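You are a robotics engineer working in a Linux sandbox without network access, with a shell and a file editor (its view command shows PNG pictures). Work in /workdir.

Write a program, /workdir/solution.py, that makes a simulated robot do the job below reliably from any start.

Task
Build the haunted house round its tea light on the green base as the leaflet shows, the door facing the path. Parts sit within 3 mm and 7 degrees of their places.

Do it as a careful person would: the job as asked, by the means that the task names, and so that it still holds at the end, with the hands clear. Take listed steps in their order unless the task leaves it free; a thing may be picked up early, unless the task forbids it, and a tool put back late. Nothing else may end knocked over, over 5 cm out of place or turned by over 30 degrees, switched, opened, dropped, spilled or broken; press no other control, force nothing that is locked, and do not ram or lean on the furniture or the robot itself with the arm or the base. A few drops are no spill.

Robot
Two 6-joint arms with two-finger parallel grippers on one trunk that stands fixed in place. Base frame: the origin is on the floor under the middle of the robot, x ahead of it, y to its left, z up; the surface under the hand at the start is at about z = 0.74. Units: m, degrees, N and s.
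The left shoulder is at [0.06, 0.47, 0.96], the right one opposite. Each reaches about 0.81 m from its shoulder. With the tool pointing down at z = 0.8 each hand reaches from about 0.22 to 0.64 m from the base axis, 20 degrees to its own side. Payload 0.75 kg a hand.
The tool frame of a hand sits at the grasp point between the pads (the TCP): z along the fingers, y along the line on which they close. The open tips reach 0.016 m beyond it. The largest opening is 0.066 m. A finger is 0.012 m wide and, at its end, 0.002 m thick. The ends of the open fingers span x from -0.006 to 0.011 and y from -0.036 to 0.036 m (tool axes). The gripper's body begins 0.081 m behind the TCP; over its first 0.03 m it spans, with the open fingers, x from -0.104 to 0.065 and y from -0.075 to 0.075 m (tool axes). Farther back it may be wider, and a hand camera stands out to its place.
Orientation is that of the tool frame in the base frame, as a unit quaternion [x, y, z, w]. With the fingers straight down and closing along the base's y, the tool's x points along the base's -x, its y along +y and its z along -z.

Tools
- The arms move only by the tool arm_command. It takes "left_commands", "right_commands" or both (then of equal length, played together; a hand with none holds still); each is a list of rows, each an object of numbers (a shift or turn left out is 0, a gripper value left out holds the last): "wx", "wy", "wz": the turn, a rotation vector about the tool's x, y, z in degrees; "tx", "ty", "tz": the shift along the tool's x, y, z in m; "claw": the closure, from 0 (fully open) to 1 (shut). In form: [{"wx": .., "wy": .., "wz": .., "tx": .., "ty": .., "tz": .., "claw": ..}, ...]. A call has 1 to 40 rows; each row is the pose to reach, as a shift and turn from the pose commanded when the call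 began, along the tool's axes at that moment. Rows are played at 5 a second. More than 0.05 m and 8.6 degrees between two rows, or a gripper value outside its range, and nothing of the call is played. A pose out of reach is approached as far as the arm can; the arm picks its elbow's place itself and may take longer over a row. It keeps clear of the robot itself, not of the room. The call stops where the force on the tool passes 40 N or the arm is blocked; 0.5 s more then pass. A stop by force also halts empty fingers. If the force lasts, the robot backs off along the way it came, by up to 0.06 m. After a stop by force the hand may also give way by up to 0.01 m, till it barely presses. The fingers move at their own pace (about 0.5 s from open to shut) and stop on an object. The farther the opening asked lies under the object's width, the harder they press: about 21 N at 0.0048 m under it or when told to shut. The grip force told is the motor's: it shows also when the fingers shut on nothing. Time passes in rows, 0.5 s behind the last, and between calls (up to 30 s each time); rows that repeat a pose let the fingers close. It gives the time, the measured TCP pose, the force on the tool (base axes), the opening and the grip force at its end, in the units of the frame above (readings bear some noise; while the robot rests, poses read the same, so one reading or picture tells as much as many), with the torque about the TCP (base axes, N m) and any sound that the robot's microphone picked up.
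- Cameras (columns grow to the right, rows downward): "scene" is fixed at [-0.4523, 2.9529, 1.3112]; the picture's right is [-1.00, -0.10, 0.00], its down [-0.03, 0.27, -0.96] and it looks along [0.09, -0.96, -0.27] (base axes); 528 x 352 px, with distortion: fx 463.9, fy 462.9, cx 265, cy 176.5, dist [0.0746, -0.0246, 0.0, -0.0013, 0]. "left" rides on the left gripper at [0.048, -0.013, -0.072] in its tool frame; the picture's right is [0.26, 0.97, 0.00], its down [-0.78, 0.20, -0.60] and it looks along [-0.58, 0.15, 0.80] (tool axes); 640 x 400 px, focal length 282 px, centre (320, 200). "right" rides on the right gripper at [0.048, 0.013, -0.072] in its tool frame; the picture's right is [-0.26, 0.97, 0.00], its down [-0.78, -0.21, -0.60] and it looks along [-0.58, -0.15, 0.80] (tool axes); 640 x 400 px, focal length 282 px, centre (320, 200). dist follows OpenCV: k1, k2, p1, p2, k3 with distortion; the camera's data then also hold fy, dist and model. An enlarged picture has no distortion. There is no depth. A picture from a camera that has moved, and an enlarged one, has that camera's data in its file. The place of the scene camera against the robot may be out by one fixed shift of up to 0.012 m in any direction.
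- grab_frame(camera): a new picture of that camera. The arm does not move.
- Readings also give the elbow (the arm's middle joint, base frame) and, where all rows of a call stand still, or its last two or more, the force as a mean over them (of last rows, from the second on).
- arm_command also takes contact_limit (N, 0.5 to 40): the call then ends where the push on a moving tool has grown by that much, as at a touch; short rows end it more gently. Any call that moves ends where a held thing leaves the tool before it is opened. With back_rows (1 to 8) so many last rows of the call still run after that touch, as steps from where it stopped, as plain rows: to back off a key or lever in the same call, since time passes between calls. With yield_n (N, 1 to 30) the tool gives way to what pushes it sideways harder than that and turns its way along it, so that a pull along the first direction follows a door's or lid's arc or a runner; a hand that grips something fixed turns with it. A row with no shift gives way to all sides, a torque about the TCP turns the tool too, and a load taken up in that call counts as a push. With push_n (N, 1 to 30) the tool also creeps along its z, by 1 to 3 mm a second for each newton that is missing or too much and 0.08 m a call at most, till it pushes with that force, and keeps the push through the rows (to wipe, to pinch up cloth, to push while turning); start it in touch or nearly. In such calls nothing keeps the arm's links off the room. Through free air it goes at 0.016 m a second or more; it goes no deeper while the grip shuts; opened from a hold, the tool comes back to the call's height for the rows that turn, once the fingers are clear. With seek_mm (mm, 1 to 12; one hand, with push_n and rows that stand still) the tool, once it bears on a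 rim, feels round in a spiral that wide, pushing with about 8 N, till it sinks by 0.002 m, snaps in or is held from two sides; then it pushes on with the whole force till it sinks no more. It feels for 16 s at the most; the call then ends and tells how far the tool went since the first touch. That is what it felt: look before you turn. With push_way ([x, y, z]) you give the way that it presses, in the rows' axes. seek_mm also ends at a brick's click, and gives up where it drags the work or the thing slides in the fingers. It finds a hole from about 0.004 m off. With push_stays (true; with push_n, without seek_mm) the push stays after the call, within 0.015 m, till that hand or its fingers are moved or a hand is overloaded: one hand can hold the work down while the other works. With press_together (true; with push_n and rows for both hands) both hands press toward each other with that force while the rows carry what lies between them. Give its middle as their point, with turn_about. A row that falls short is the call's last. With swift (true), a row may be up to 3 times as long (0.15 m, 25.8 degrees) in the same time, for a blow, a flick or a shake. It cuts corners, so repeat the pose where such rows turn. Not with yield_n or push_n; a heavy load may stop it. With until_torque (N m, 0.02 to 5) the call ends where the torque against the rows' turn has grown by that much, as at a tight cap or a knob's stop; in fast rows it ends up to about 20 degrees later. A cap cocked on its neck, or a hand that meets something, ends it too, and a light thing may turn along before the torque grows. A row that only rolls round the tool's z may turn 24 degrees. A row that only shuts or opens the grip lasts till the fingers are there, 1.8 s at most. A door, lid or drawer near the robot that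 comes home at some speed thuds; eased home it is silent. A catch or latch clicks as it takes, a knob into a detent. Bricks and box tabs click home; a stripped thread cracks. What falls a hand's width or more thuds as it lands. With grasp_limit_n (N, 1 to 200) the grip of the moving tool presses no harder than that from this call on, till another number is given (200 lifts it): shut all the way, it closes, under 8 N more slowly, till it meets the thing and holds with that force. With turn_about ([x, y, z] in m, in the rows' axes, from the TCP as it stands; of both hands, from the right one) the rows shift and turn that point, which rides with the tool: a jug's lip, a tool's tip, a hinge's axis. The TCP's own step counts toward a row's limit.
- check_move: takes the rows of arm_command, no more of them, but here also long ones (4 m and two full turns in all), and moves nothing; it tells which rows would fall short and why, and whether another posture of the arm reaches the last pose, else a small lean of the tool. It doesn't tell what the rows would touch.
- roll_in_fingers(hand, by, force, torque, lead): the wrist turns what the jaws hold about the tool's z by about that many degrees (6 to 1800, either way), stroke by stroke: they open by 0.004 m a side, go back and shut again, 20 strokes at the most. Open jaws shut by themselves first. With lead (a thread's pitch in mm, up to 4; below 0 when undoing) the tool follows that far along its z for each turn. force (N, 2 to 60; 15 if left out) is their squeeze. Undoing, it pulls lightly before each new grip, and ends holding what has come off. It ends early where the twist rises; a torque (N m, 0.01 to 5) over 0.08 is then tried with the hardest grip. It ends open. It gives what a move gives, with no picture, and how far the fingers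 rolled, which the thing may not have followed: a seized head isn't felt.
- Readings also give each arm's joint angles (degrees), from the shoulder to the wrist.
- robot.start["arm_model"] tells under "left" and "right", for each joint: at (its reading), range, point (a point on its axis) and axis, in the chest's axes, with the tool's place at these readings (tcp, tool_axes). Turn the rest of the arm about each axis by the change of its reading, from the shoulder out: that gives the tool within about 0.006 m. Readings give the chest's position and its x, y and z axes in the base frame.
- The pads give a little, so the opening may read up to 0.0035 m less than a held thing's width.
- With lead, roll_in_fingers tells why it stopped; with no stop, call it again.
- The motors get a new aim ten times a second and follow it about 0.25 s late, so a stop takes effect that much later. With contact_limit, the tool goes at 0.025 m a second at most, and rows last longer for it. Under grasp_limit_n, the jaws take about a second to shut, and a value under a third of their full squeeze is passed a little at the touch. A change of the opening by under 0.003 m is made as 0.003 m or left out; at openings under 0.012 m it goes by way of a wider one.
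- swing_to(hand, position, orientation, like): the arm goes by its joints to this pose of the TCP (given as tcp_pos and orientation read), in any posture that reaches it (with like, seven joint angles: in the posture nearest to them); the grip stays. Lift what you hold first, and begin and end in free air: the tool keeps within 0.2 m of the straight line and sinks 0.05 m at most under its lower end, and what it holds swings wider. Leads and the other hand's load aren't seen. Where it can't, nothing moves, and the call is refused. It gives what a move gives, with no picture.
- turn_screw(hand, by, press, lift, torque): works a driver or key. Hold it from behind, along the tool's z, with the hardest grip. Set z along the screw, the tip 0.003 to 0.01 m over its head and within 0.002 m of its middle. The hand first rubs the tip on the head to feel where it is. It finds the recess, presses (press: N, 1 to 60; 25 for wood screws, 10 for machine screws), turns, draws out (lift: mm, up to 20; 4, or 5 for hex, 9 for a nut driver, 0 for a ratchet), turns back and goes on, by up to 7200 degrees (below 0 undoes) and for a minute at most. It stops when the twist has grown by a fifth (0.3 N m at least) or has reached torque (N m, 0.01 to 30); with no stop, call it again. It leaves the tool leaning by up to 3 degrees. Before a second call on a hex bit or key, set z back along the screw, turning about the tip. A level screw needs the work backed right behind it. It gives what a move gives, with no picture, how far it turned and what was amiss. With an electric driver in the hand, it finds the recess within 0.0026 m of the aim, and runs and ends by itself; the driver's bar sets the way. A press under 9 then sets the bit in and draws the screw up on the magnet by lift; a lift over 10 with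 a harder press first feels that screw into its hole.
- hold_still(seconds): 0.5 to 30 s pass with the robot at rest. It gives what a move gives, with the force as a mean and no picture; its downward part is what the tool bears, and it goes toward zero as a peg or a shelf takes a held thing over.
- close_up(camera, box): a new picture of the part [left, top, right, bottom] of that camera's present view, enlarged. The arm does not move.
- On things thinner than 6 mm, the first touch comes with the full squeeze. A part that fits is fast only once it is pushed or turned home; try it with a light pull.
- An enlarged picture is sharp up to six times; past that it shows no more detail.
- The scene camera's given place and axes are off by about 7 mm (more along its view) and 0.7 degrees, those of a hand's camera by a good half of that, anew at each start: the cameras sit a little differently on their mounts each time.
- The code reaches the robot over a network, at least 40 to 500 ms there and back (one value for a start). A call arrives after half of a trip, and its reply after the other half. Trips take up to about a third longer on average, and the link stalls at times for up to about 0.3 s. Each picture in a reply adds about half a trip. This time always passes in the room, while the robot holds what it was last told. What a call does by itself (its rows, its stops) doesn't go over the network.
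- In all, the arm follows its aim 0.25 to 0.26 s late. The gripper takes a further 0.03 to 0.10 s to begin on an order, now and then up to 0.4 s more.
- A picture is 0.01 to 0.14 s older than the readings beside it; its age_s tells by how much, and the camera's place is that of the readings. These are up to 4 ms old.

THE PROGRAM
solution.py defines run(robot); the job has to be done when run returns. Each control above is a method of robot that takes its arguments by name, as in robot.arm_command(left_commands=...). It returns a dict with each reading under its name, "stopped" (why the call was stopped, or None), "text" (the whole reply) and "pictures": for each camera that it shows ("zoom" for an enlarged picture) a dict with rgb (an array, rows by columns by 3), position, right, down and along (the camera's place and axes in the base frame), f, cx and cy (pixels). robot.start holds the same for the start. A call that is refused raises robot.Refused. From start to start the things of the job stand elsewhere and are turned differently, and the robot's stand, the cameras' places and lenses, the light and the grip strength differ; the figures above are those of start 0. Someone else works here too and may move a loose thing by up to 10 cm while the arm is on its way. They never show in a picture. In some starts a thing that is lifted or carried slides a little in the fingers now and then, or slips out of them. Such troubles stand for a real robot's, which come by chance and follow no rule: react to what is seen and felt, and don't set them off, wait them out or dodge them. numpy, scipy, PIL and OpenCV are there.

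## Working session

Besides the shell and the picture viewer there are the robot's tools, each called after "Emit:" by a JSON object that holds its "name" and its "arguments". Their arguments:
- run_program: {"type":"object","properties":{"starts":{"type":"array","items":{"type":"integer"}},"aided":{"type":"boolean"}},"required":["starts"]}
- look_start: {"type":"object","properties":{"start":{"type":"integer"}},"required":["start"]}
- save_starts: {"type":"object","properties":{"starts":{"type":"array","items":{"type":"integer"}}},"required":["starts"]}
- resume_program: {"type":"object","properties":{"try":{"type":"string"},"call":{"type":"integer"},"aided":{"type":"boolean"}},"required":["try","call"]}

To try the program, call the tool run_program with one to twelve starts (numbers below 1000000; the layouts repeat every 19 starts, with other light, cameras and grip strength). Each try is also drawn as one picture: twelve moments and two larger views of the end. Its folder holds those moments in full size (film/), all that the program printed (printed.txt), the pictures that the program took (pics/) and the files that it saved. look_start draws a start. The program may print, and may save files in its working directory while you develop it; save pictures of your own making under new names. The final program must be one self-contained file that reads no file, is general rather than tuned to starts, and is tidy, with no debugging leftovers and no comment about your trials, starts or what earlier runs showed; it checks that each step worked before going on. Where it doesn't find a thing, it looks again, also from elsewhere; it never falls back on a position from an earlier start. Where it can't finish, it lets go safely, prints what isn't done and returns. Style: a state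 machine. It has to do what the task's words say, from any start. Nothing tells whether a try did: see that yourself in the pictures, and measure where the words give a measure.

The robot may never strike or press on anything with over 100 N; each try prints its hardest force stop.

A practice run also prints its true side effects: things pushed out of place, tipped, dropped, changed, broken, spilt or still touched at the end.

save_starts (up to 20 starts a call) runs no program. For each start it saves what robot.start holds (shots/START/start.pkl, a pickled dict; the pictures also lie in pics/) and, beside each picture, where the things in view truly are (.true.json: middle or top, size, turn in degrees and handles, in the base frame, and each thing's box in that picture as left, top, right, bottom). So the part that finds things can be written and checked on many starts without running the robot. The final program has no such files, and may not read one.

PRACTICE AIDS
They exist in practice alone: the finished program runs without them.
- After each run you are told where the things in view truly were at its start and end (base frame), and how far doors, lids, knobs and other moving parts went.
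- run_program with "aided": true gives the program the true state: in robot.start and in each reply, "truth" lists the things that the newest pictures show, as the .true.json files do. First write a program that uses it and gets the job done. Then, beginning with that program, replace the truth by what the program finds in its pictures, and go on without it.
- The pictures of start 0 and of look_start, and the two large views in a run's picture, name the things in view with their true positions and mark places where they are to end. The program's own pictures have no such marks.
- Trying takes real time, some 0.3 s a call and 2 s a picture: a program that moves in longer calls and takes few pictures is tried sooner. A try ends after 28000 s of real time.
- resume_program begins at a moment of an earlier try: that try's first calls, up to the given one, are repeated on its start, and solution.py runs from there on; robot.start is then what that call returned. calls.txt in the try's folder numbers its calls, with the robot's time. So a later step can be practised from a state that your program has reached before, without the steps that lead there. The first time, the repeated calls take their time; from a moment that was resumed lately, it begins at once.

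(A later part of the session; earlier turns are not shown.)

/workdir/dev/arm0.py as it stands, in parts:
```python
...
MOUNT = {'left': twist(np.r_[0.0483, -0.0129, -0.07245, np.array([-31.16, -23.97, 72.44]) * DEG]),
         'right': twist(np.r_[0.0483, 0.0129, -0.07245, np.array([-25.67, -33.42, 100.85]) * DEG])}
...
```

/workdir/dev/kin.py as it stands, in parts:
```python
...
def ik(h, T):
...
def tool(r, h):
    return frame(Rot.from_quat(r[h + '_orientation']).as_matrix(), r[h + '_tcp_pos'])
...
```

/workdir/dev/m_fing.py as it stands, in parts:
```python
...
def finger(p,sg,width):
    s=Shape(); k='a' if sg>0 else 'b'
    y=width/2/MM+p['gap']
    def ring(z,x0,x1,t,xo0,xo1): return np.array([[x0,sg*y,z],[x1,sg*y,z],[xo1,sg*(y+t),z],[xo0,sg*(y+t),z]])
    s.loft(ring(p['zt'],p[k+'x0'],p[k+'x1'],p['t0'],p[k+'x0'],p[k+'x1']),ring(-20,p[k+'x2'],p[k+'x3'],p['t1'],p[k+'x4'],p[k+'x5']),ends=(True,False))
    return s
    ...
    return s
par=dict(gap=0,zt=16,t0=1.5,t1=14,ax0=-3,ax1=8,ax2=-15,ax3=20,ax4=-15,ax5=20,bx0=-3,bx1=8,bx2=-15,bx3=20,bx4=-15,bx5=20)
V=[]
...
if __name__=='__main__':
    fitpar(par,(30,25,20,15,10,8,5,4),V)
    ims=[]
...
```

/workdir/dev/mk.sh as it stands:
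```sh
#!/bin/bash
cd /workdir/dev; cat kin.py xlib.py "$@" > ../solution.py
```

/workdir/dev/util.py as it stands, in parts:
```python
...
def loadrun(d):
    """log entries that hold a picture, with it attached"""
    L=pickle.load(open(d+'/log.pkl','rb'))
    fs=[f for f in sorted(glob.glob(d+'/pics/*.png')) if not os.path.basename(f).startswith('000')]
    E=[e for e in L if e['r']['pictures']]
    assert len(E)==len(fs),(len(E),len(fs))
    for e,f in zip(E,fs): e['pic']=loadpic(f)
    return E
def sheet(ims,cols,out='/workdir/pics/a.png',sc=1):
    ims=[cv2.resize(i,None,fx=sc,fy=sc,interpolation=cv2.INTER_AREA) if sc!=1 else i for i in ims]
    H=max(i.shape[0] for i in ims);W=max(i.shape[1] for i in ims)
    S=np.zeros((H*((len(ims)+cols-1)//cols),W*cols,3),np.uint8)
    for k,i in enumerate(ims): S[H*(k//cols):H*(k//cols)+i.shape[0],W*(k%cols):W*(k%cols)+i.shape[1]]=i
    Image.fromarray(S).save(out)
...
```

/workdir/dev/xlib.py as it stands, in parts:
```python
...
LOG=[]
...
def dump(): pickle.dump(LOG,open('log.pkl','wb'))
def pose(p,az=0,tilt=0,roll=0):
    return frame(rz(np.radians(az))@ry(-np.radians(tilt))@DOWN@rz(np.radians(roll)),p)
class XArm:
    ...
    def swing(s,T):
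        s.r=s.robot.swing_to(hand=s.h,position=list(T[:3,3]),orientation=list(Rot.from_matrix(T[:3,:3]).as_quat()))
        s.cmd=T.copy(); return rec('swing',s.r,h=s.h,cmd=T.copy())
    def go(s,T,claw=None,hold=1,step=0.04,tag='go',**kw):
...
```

View /workdir/pics/a.png

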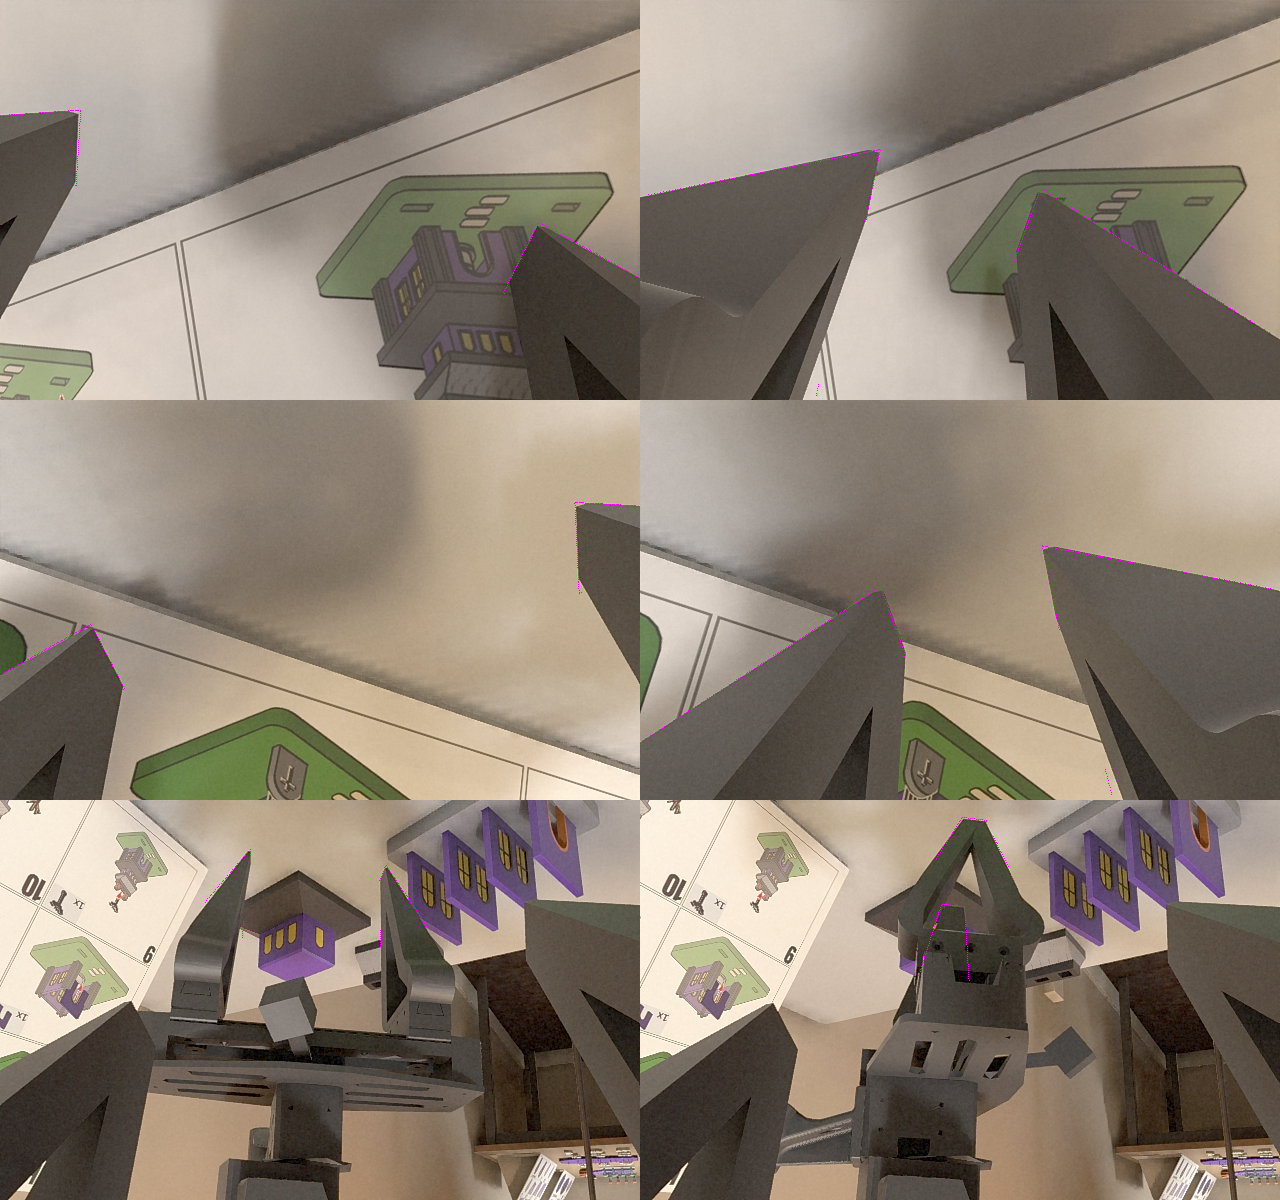

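```bash
cd /workdir/dev; sed -i "s/k='a' if sg>0 else 'b'/k='a'/; s/p\['t0'\]/0.8/; s/,bx0=-3,bx1=8,bx2=-15,bx3=20,bx4=-15,bx5=20//; s/ax2=-15,ax3=20,ax4=-15,ax5=20/ax2=-12,ax3=15,ax4=-13,ax5=15/; s/(30,25,20,15,10,8,5,4)/(20,15,12,10,8,6,5,4,4,3)/" m_fing.py; python3 m_fing.py; python3 -c "
from util import *
E=loadrun('../runs/012_start9')
g=lambda i:(255*(E[i]['pic']['rgb']/255.)**0.8).astype(np.uint8)[::-1,::-1]
sheet([g(i) for i in (23,26,27,28,30,31,33,34,38,41,42,43,44,45,46)],3,'../pics/b.png',0.7)
"
```

```text
{'gap': 0.1, 'zt': 16.4, 't0': 1.5, 't1': 17.6, 'ax0': -1.8, 'ax1': 8.5, 'ax2': -7.8, 'ax3': 11.3, 'ax4': -14.1, 'ax5': 15.6}
```

View /workdir/pics/b.png

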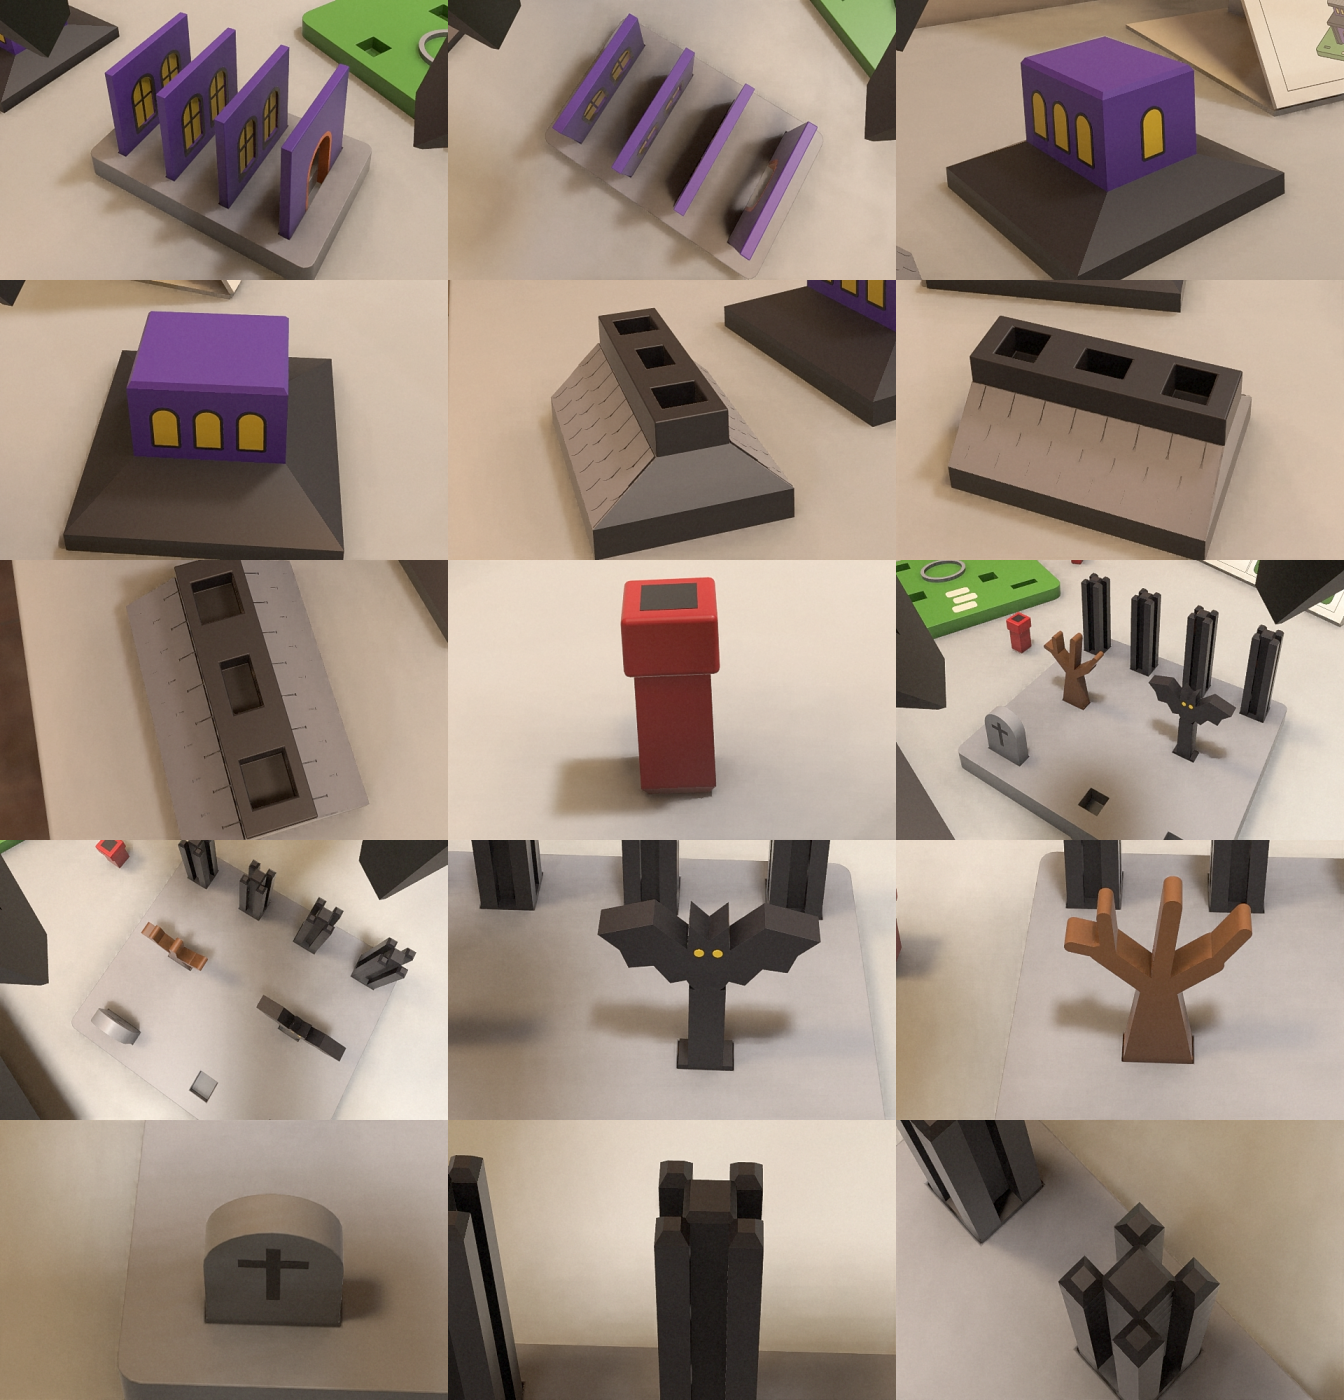

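```bash
cd /workdir
cat > dev/e7.py <<'EOF'
def run(robot):
    v={0.3472:0,0.274:1,0.3398:2}[robot.start['left_tcp_pos'][0]]
    h='left'
    a=XArm(robot,h); XArm(robot,'right').swing(pose([0.35,-0.45,1.0],0))
    P=[[0.33,0.1,0.88],[0.42,0.0,0.90],[0.36,0.05,0.95]][v]
    ang=[(-50,0,0),(-30,30,0),(-55,15,90)][v]
    T=pose(P,*ang); 
    def at(d): U=T.copy(); U[:3,3]+=d; return U
    a.swing(at([0,0,0.03]))
    for step in (0.005,0.002,0.001):
        for k in range(6):
            a.go(at([0,0,0.025]),hold=0,tag='up'); a.go(T,hold=0,step=step,tag='down%g'%step)
    rng=np.random.default_rng(0)
    for mode in range(3):
      for rep in range(3):
        a.go(at([0,0,0.04]),hold=0,tag='up'); a.go(at([0,0,0.012]),hold=0,step=0.004,tag='start')
        goal=np.r_[rng.normal(0,0.001,2),0.012]; b=np.zeros(3)
        for k in range(7):
            err=tool(a.r,h)[:3,3]-at(goal)[:3,3]; b[:2]-=0.8*err[:2]
            if mode: goal[2]-=0.001
            a.go(at(goal*[0,0,1]+b),hold=0,step=0.0005 if mode==2 else 0.04,tag='fb%d'%mode); LOG[-1]['goal']=at(goal)
    dump()
EOF
dev/mk.sh e7.py
```

```text
(no output)
```

Emit:
{"name": "run_program", "arguments": {"starts": [0,1,2]}}

```text
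start 0: the program ran to its end; ended at 169 s after 119 calls; force stops 0; side effects: none; picture: runs/013_start0/film.png
truly, at the start (base frame, m): graveyard base middle [0.544, -0.031, 0.749], turned -17.0 degrees; battery tea light middle [0.339, 0.034, 0.758], turned -8.0 degrees; window wall middle [0.452, 0.202, 0.776], turned -103.0 degrees; window wall middle [0.421, 0.209, 0.776], turned -103.0 degrees; window wall middle [0.39, 0.216, 0.776], turned -103.0 degrees; door wall middle [0.359, 0.223, 0.776], turned -103.0 degrees; grooved corner post middle [0.506, -0.182, 0.782], turned -90.0 degrees; grooved corner post middle [0.506, -0.226, 0.782], turned -90.0 degrees; grooved corner post middle [0.506, -0.27, 0.782], turned -90.0 degrees; grooved corner post middle [0.506, -0.314, 0.782], turned -90.0 degrees; upper storey middle [0.563, 0.179, 0.768], turned -67.0 degrees; slate roof middle [0.36, 0.329, 0.758], turned -146.0 degrees; chimney middle [0.636, -0.189, 0.756], turned -147.0 degrees; chimney middle [0.309, -0.324, 0.756], turned 71.0 degrees; roof bat middle [0.448, -0.288, 0.775], turned -90.0 degrees; gravestone middle [0.39, -0.192, 0.766], turned -90.0 degrees
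truly, at the end (base frame, m): graveyard base middle [0.544, -0.031, 0.749], turned -17.0 degrees; battery tea light middle [0.339, 0.034, 0.758], turned -8.0 degrees; window wall middle [0.452, 0.202, 0.776], turned -103.0 degrees; window wall middle [0.421, 0.209, 0.776], turned -103.0 degrees; window wall middle [0.39, 0.216, 0.776], turned -103.0 degrees; door wall middle [0.359, 0.223, 0.776], turned -103.0 degrees; grooved corner post middle [0.506, -0.182, 0.782], turned -90.0 degrees; grooved corner post middle [0.506, -0.226, 0.782], turned -90.0 degrees; grooved corner post middle [0.506, -0.27, 0.782], turned -90.0 degrees; upper storey middle [0.563, 0.179, 0.768], turned -67.0 degrees; slate roof middle [0.36, 0.329, 0.758], turned -146.0 degrees; roof bat middle [0.448, -0.288, 0.775], turned -90.0 degrees; gravestone middle [0.39, -0.192, 0.766], turned -90.0 degrees; dead tree middle [0.448, -0.202, 0.778], turned -90.0 degrees; wall holder middle [0.406, 0.212, 0.747], turned -103.0 degrees; earring box middle [0.387, -0.525, 0.748], turned -84.0 degrees

start 1: the program ran to its end; ended at 189 s after 119 calls; force stops 0; side effects: none; picture: runs/013_start1/film.png
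truly, at the start (base frame, m): graveyard base middle [0.49, 0.078, 0.749], turned -167.0 degrees; battery tea light middle [0.364, 0.418, 0.758], turned 179.0 degrees; window wall middle [0.43, 0.278, 0.776], turned -75.0 degrees; window wall middle [0.399, 0.269, 0.776], turned -75.0 degrees; window wall middle [0.368, 0.261, 0.776], turned -75.0 degrees; door wall middle [0.337, 0.253, 0.776], turned -75.0 degrees; grooved corner post middle [0.536, -0.076, 0.782], turned -78.0 degrees; grooved corner post middle [0.545, -0.119, 0.782], turned -78.0 degrees; grooved corner post middle [0.554, -0.162, 0.782], turned -78.0 degrees; grooved corner post middle [0.563, -0.205, 0.782], turned -78.0 degrees; upper storey middle [0.601, 0.258, 0.768], turned -171.0 degrees; slate roof middle [0.469, 0.378, 0.758], turned 20.0 degrees; chimney middle [0.291, -0.131, 0.756], turned -160.0 degrees; chimney middle [0.661, -0.087, 0.756], turned -118.0 degrees; roof bat middle [0.501, -0.192, 0.775], turned -78.0 degrees; gravestone middle [0.424, -0.111, 0.766], turned -78.0 degrees
truly, at the end (base frame, m): graveyard base middle [0.49, 0.078, 0.749], turned -167.0 degrees; battery tea light middle [0.364, 0.418, 0.758], turned 179.0 degrees; window wall middle [0.43, 0.278, 0.776], turned -75.0 degrees; window wall middle [0.399, 0.269, 0.776], turned -75.0 degrees; window wall middle [0.368, 0.261, 0.776], turned -75.0 degrees; door wall middle [0.337, 0.253, 0.776], turned -75.0 degrees; grooved corner post middle [0.536, -0.076, 0.782], turned -78.0 degrees; grooved corner post middle [0.545, -0.119, 0.782], turned -78.0 degrees; grooved corner post middle [0.554, -0.162, 0.782], turned -78.0 degrees; grooved corner post middle [0.563, -0.205, 0.782], turned -78.0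 degrees; upper storey middle [0.601, 0.258, 0.768], turned -171.0 degrees; slate roof middle [0.469, 0.378, 0.758], turned 20.0 degrees; chimney middle [0.291, -0.131, 0.756], turned -160.0 degrees; chimney middle [0.661, -0.087, 0.756], turned -118.0 degrees; roof bat middle [0.501, -0.192, 0.775], turned -78.0 degrees; gravestone middle [0.424, -0.111, 0.766], turned -78.0 degrees

start 2: the program ran to its end; ended at 176 s after 119 calls; force stops 0; side effects: none; picture: runs/013_start2/film.png
truly, at the start (base frame, m): graveyard base middle [0.463, 0.103, 0.749], turned -68.0 degrees; battery tea light middle [0.262, 0.412, 0.758], turned 38.0 degrees; window wall middle [0.32, 0.282, 0.776], turned -90.0 degrees; window wall middle [0.288, 0.282, 0.776], turned -90.0 degrees; window wall middle [0.256, 0.282, 0.776], turned -90.0 degrees; grooved corner post middle [0.565, -0.07, 0.782], turned -99.0 degrees; grooved corner post middle [0.559, -0.113, 0.782], turned -99.0 degrees; grooved corner post middle [0.552, -0.157, 0.782], turned -99.0 degrees; grooved corner post middle [0.546, -0.2, 0.782], turned -99.0 degrees; upper storey middle [0.505, 0.329, 0.768], turned -10.0 degrees; slate roof middle [0.381, 0.406, 0.758], turned 154.0 degrees; chimney middle [0.471, -0.292, 0.756], turned 77.0 degrees; chimney middle [0.281, 0.158, 0.756], turned 59.0 degrees; roof bat middle [0.492, -0.166, 0.775], turned -99.0 degrees; gravestone middle [0.449, -0.063, 0.766], turned -99.0 degrees; dead tree middle [0.505, -0.081, 0.778], turned -99.0 degrees
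truly, at the end (base frame, m): graveyard base middle [0.463, 0.103, 0.749], turned -68.0 degrees; battery tea light middle [0.262, 0.412, 0.758], turned 38.0 degrees; window wall middle [0.32, 0.282, 0.776], turned -90.0 degrees; window wall middle [0.288, 0.282, 0.776], turned -90.0 degrees; window wall middle [0.256, 0.282, 0.776], turned -90.0 degrees; grooved corner post middle [0.565, -0.07, 0.782], turned -99.0 degrees; grooved corner post middle [0.559, -0.113, 0.782], turned -99.0 degrees; grooved corner post middle [0.552, -0.157, 0.782], turned -99.0 degrees; grooved corner post middle [0.546, -0.2, 0.782], turned -99.0 degrees; upper storey middle [0.505, 0.329, 0.768], turned -10.0 degrees; slate roof middle [0.381, 0.406, 0.758], turned 154.0 degrees; chimney middle [0.471, -0.292, 0.756], turned 77.0 degrees; chimney middle [0.281, 0.158, 0.756], turned 59.0 degrees; roof bat middle [0.492, -0.166, 0.775], turned -99.0 degrees; gravestone middle [0.449, -0.063, 0.766], turned -99.0 degrees; dead tree middle [0.505, -0.081, 0.778], turned -99.0 degrees
```

```bash
cd /workdir/dev; python3 -c "
from kin import *
from util import *
np.set_printoptions(precision=1)
for d in sorted(glob.glob('../runs/013*')):
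    L=pickle.load(open(d+'/log.pkl','rb')); print(d)
    for tag in ('down0.005','down0.002','down0.001'):
        E=[e for e in L if e['tag']==tag]
        A=np.array([(tool(e['r'],'left')-e['cmd'])[:3,3]*1e3 for e in E]); Q=np.degrees([ik('left',tool(e['r'],'left'))-ik('left',e['cmd']) for e in E])
        print(tag,A.mean(0),A.std(0).round(2).tolist(),Q.mean(0).round(2).tolist(),Q.std(0).round(2).tolist())
    for tag in ('fb0','fb1','fb2'):
        A=np.array([(tool(e['r'],'left')-e['goal'])[:3,3]*1e3 for e in L if e['tag']==tag])
        print(tag,np.hypot(A[:,0],A[:,1]))
"
```

```text
../runs/013_start0
down0.005 [-0.6  1.2 -2.4] [0.29, 0.52, 0.66] [0.01, 0.28, 0.04, 0.07, 0.2, 0.08] [0.02, 0.05, 0.14, 0.04, 0.07, 0.07]
down0.002 [-0.3  0.5 -2.1] [0.43, 0.39, 0.82] [-0.02, 0.37, -0.17, 0.08, 0.3, 0.14] [0.04, 0.06, 0.12, 0.04, 0.09, 0.06]
down0.001 [-0.6  0.9 -2.4] [0.44, 0.62, 0.79] [-0.02, 0.33, -0.05, 0.08, 0.26, 0.11] [0.04, 0.05, 0.22, 0.04, 0.15, 0.05]
fb0 [1.9 1.5 0.6 0.8 0.8 0.8 0.3 2.4 0.6 0.5 0.7 0.8 0.8 0.7 1.  1.  0.9 0.8 0.7 0.3 0.2]
fb1 [2.1 2.  1.  0.8 0.6 0.7 0.5 2.5 1.7 0.3 0.4 0.5 1.4 1.6 2.4 1.1 1.  0.8 0.8 1.2 1.5]
fb2 [1.6 0.8 0.3 0.8 1.  0.8 0.5 0.8 1.1 1.8 1.9 1.4 1.  0.6 1.8 1.9 0.8 0.4 0.7 1.1 1.9]
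../runs/013_start1
down0.005 [-0.5  0.5 -4. ] [0.56, 0.8, 1.42] [-0.0, 0.45, -0.19, -0.18, 0.35, 0.13] [0.06, 0.12, 0.3, 0.05, 0.18, 0.08]
down0.002 [-0.6  1.  -4.9] [0.14, 0.35, 0.53] [0.0, 0.45, -0.02, -0.07, 0.24, -0.01] [0.03, 0.01, 0.1, 0.12, 0.1, 0.1]
down0.001 [-0.6  0.9 -4.6] [0.38, 0.37, 0.83] [0.02, 0.44, -0.08, -0.21, 0.29, 0.17] [0.02, 0.05, 0.19, 0.07, 0.11, 0.04]
fb0 [2.1 1.7 0.2 0.9 1.  1.1 0.7 2.1 1.8 1.  0.5 0.6 0.7 0.7 1.1 1.2 1.1 0.8 0.8 0.9 0.9]
fb1 [2.  0.7 0.8 0.5 0.5 0.4 0.3 2.6 0.8 0.3 0.6 0.6 1.4 1.5 0.6 0.4 0.6 0.6 0.9 1.  0.4]
fb2 [1.2 1.3 1.2 0.5 0.1 0.3 0.6 0.9 1.  1.  0.9 0.7 0.5 0.3 1.9 0.6 0.7 0.4 0.6 1.  1.5]
../runs/013_start2
down0.005 [-0.2  0.9 -2.8] [0.41, 0.49, 1.3] [0.08, 0.3, -0.02, -0.11, 0.28, 0.16] [0.02, 0.06, 0.19, 0.06, 0.12, 0.05]
down0.002 [-0.1  0.8 -3.8] [0.16, 0.42, 0.42] [0.09, 0.42, -0.05, -0.13, 0.26, 0.2] [0.03, 0.03, 0.09, 0.04, 0.06, 0.07]
down0.001 [-0.3  0.8 -4.4] [0.32, 0.28, 0.69] [0.08, 0.5, -0.06, -0.16, 0.29, 0.2] [0.05, 0.04, 0.11, 0.05, 0.14, 0.07]
fb0 [0.9 1.  0.9 0.8 0.2 0.4 0.5 0.6 0.6 0.8 0.7 0.6 0.4 0.2 0.8 0.8 0.8 0.7 0.3 0.3 0.4]
fb1 [1.  0.6 0.6 0.5 0.5 1.  1.9 2.2 0.7 0.3 0.4 0.4 0.6 0.8 0.6 0.6 0.6 0.6 0.3 0.1 0. ]
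fb2 [2.  0.3 0.2 0.4 0.6 0.4 0.2 1.4 1.  0.5 0.4 1.  2.5 1.1 0.5 0.9 1.4 0.8 0.6 1.  0.9]
```

```bash
cd /workdir; ls; ls dev; ls runs; wc -l dev/*.py
```

```text
dev
pics
runs
shots
solution.py
start0
X9.pkl
arm0.py
cal9.pkl
e1.py
e2.py
e3.py
e4.py
e5.py
e6.py
e7.py
geo.py
kin.py
m_base.py
m_fing.py
m_kin.py
mk.sh
mont.py
off.py
shape.py
util.py
vis.py
xlib.py
002_start1
003_start0
004_start0
005_start3
006_start3
007_start3
008_start3
009_start3
010_start5
011_start28
011_start9
012_start9
013_start0
013_start1
013_start2
   33 dev/arm0.py
   15 dev/e1.py
   21 dev/e2.py
   21 dev/e3.py
   14 dev/e4.py
   26 dev/e5.py
   35 dev/e6.py
   22 dev/e7.py
   79 dev/geo.py
   36 dev/kin.py
   27 dev/m_base.py
   47 dev/m_fing.py
   33 dev/m_kin.py
   14 dev/mont.py
   22 dev/off.py
  112 dev/shape.py
   68 dev/util.py
  121 dev/vis.py
   52 dev/xlib.py
  798 total
```

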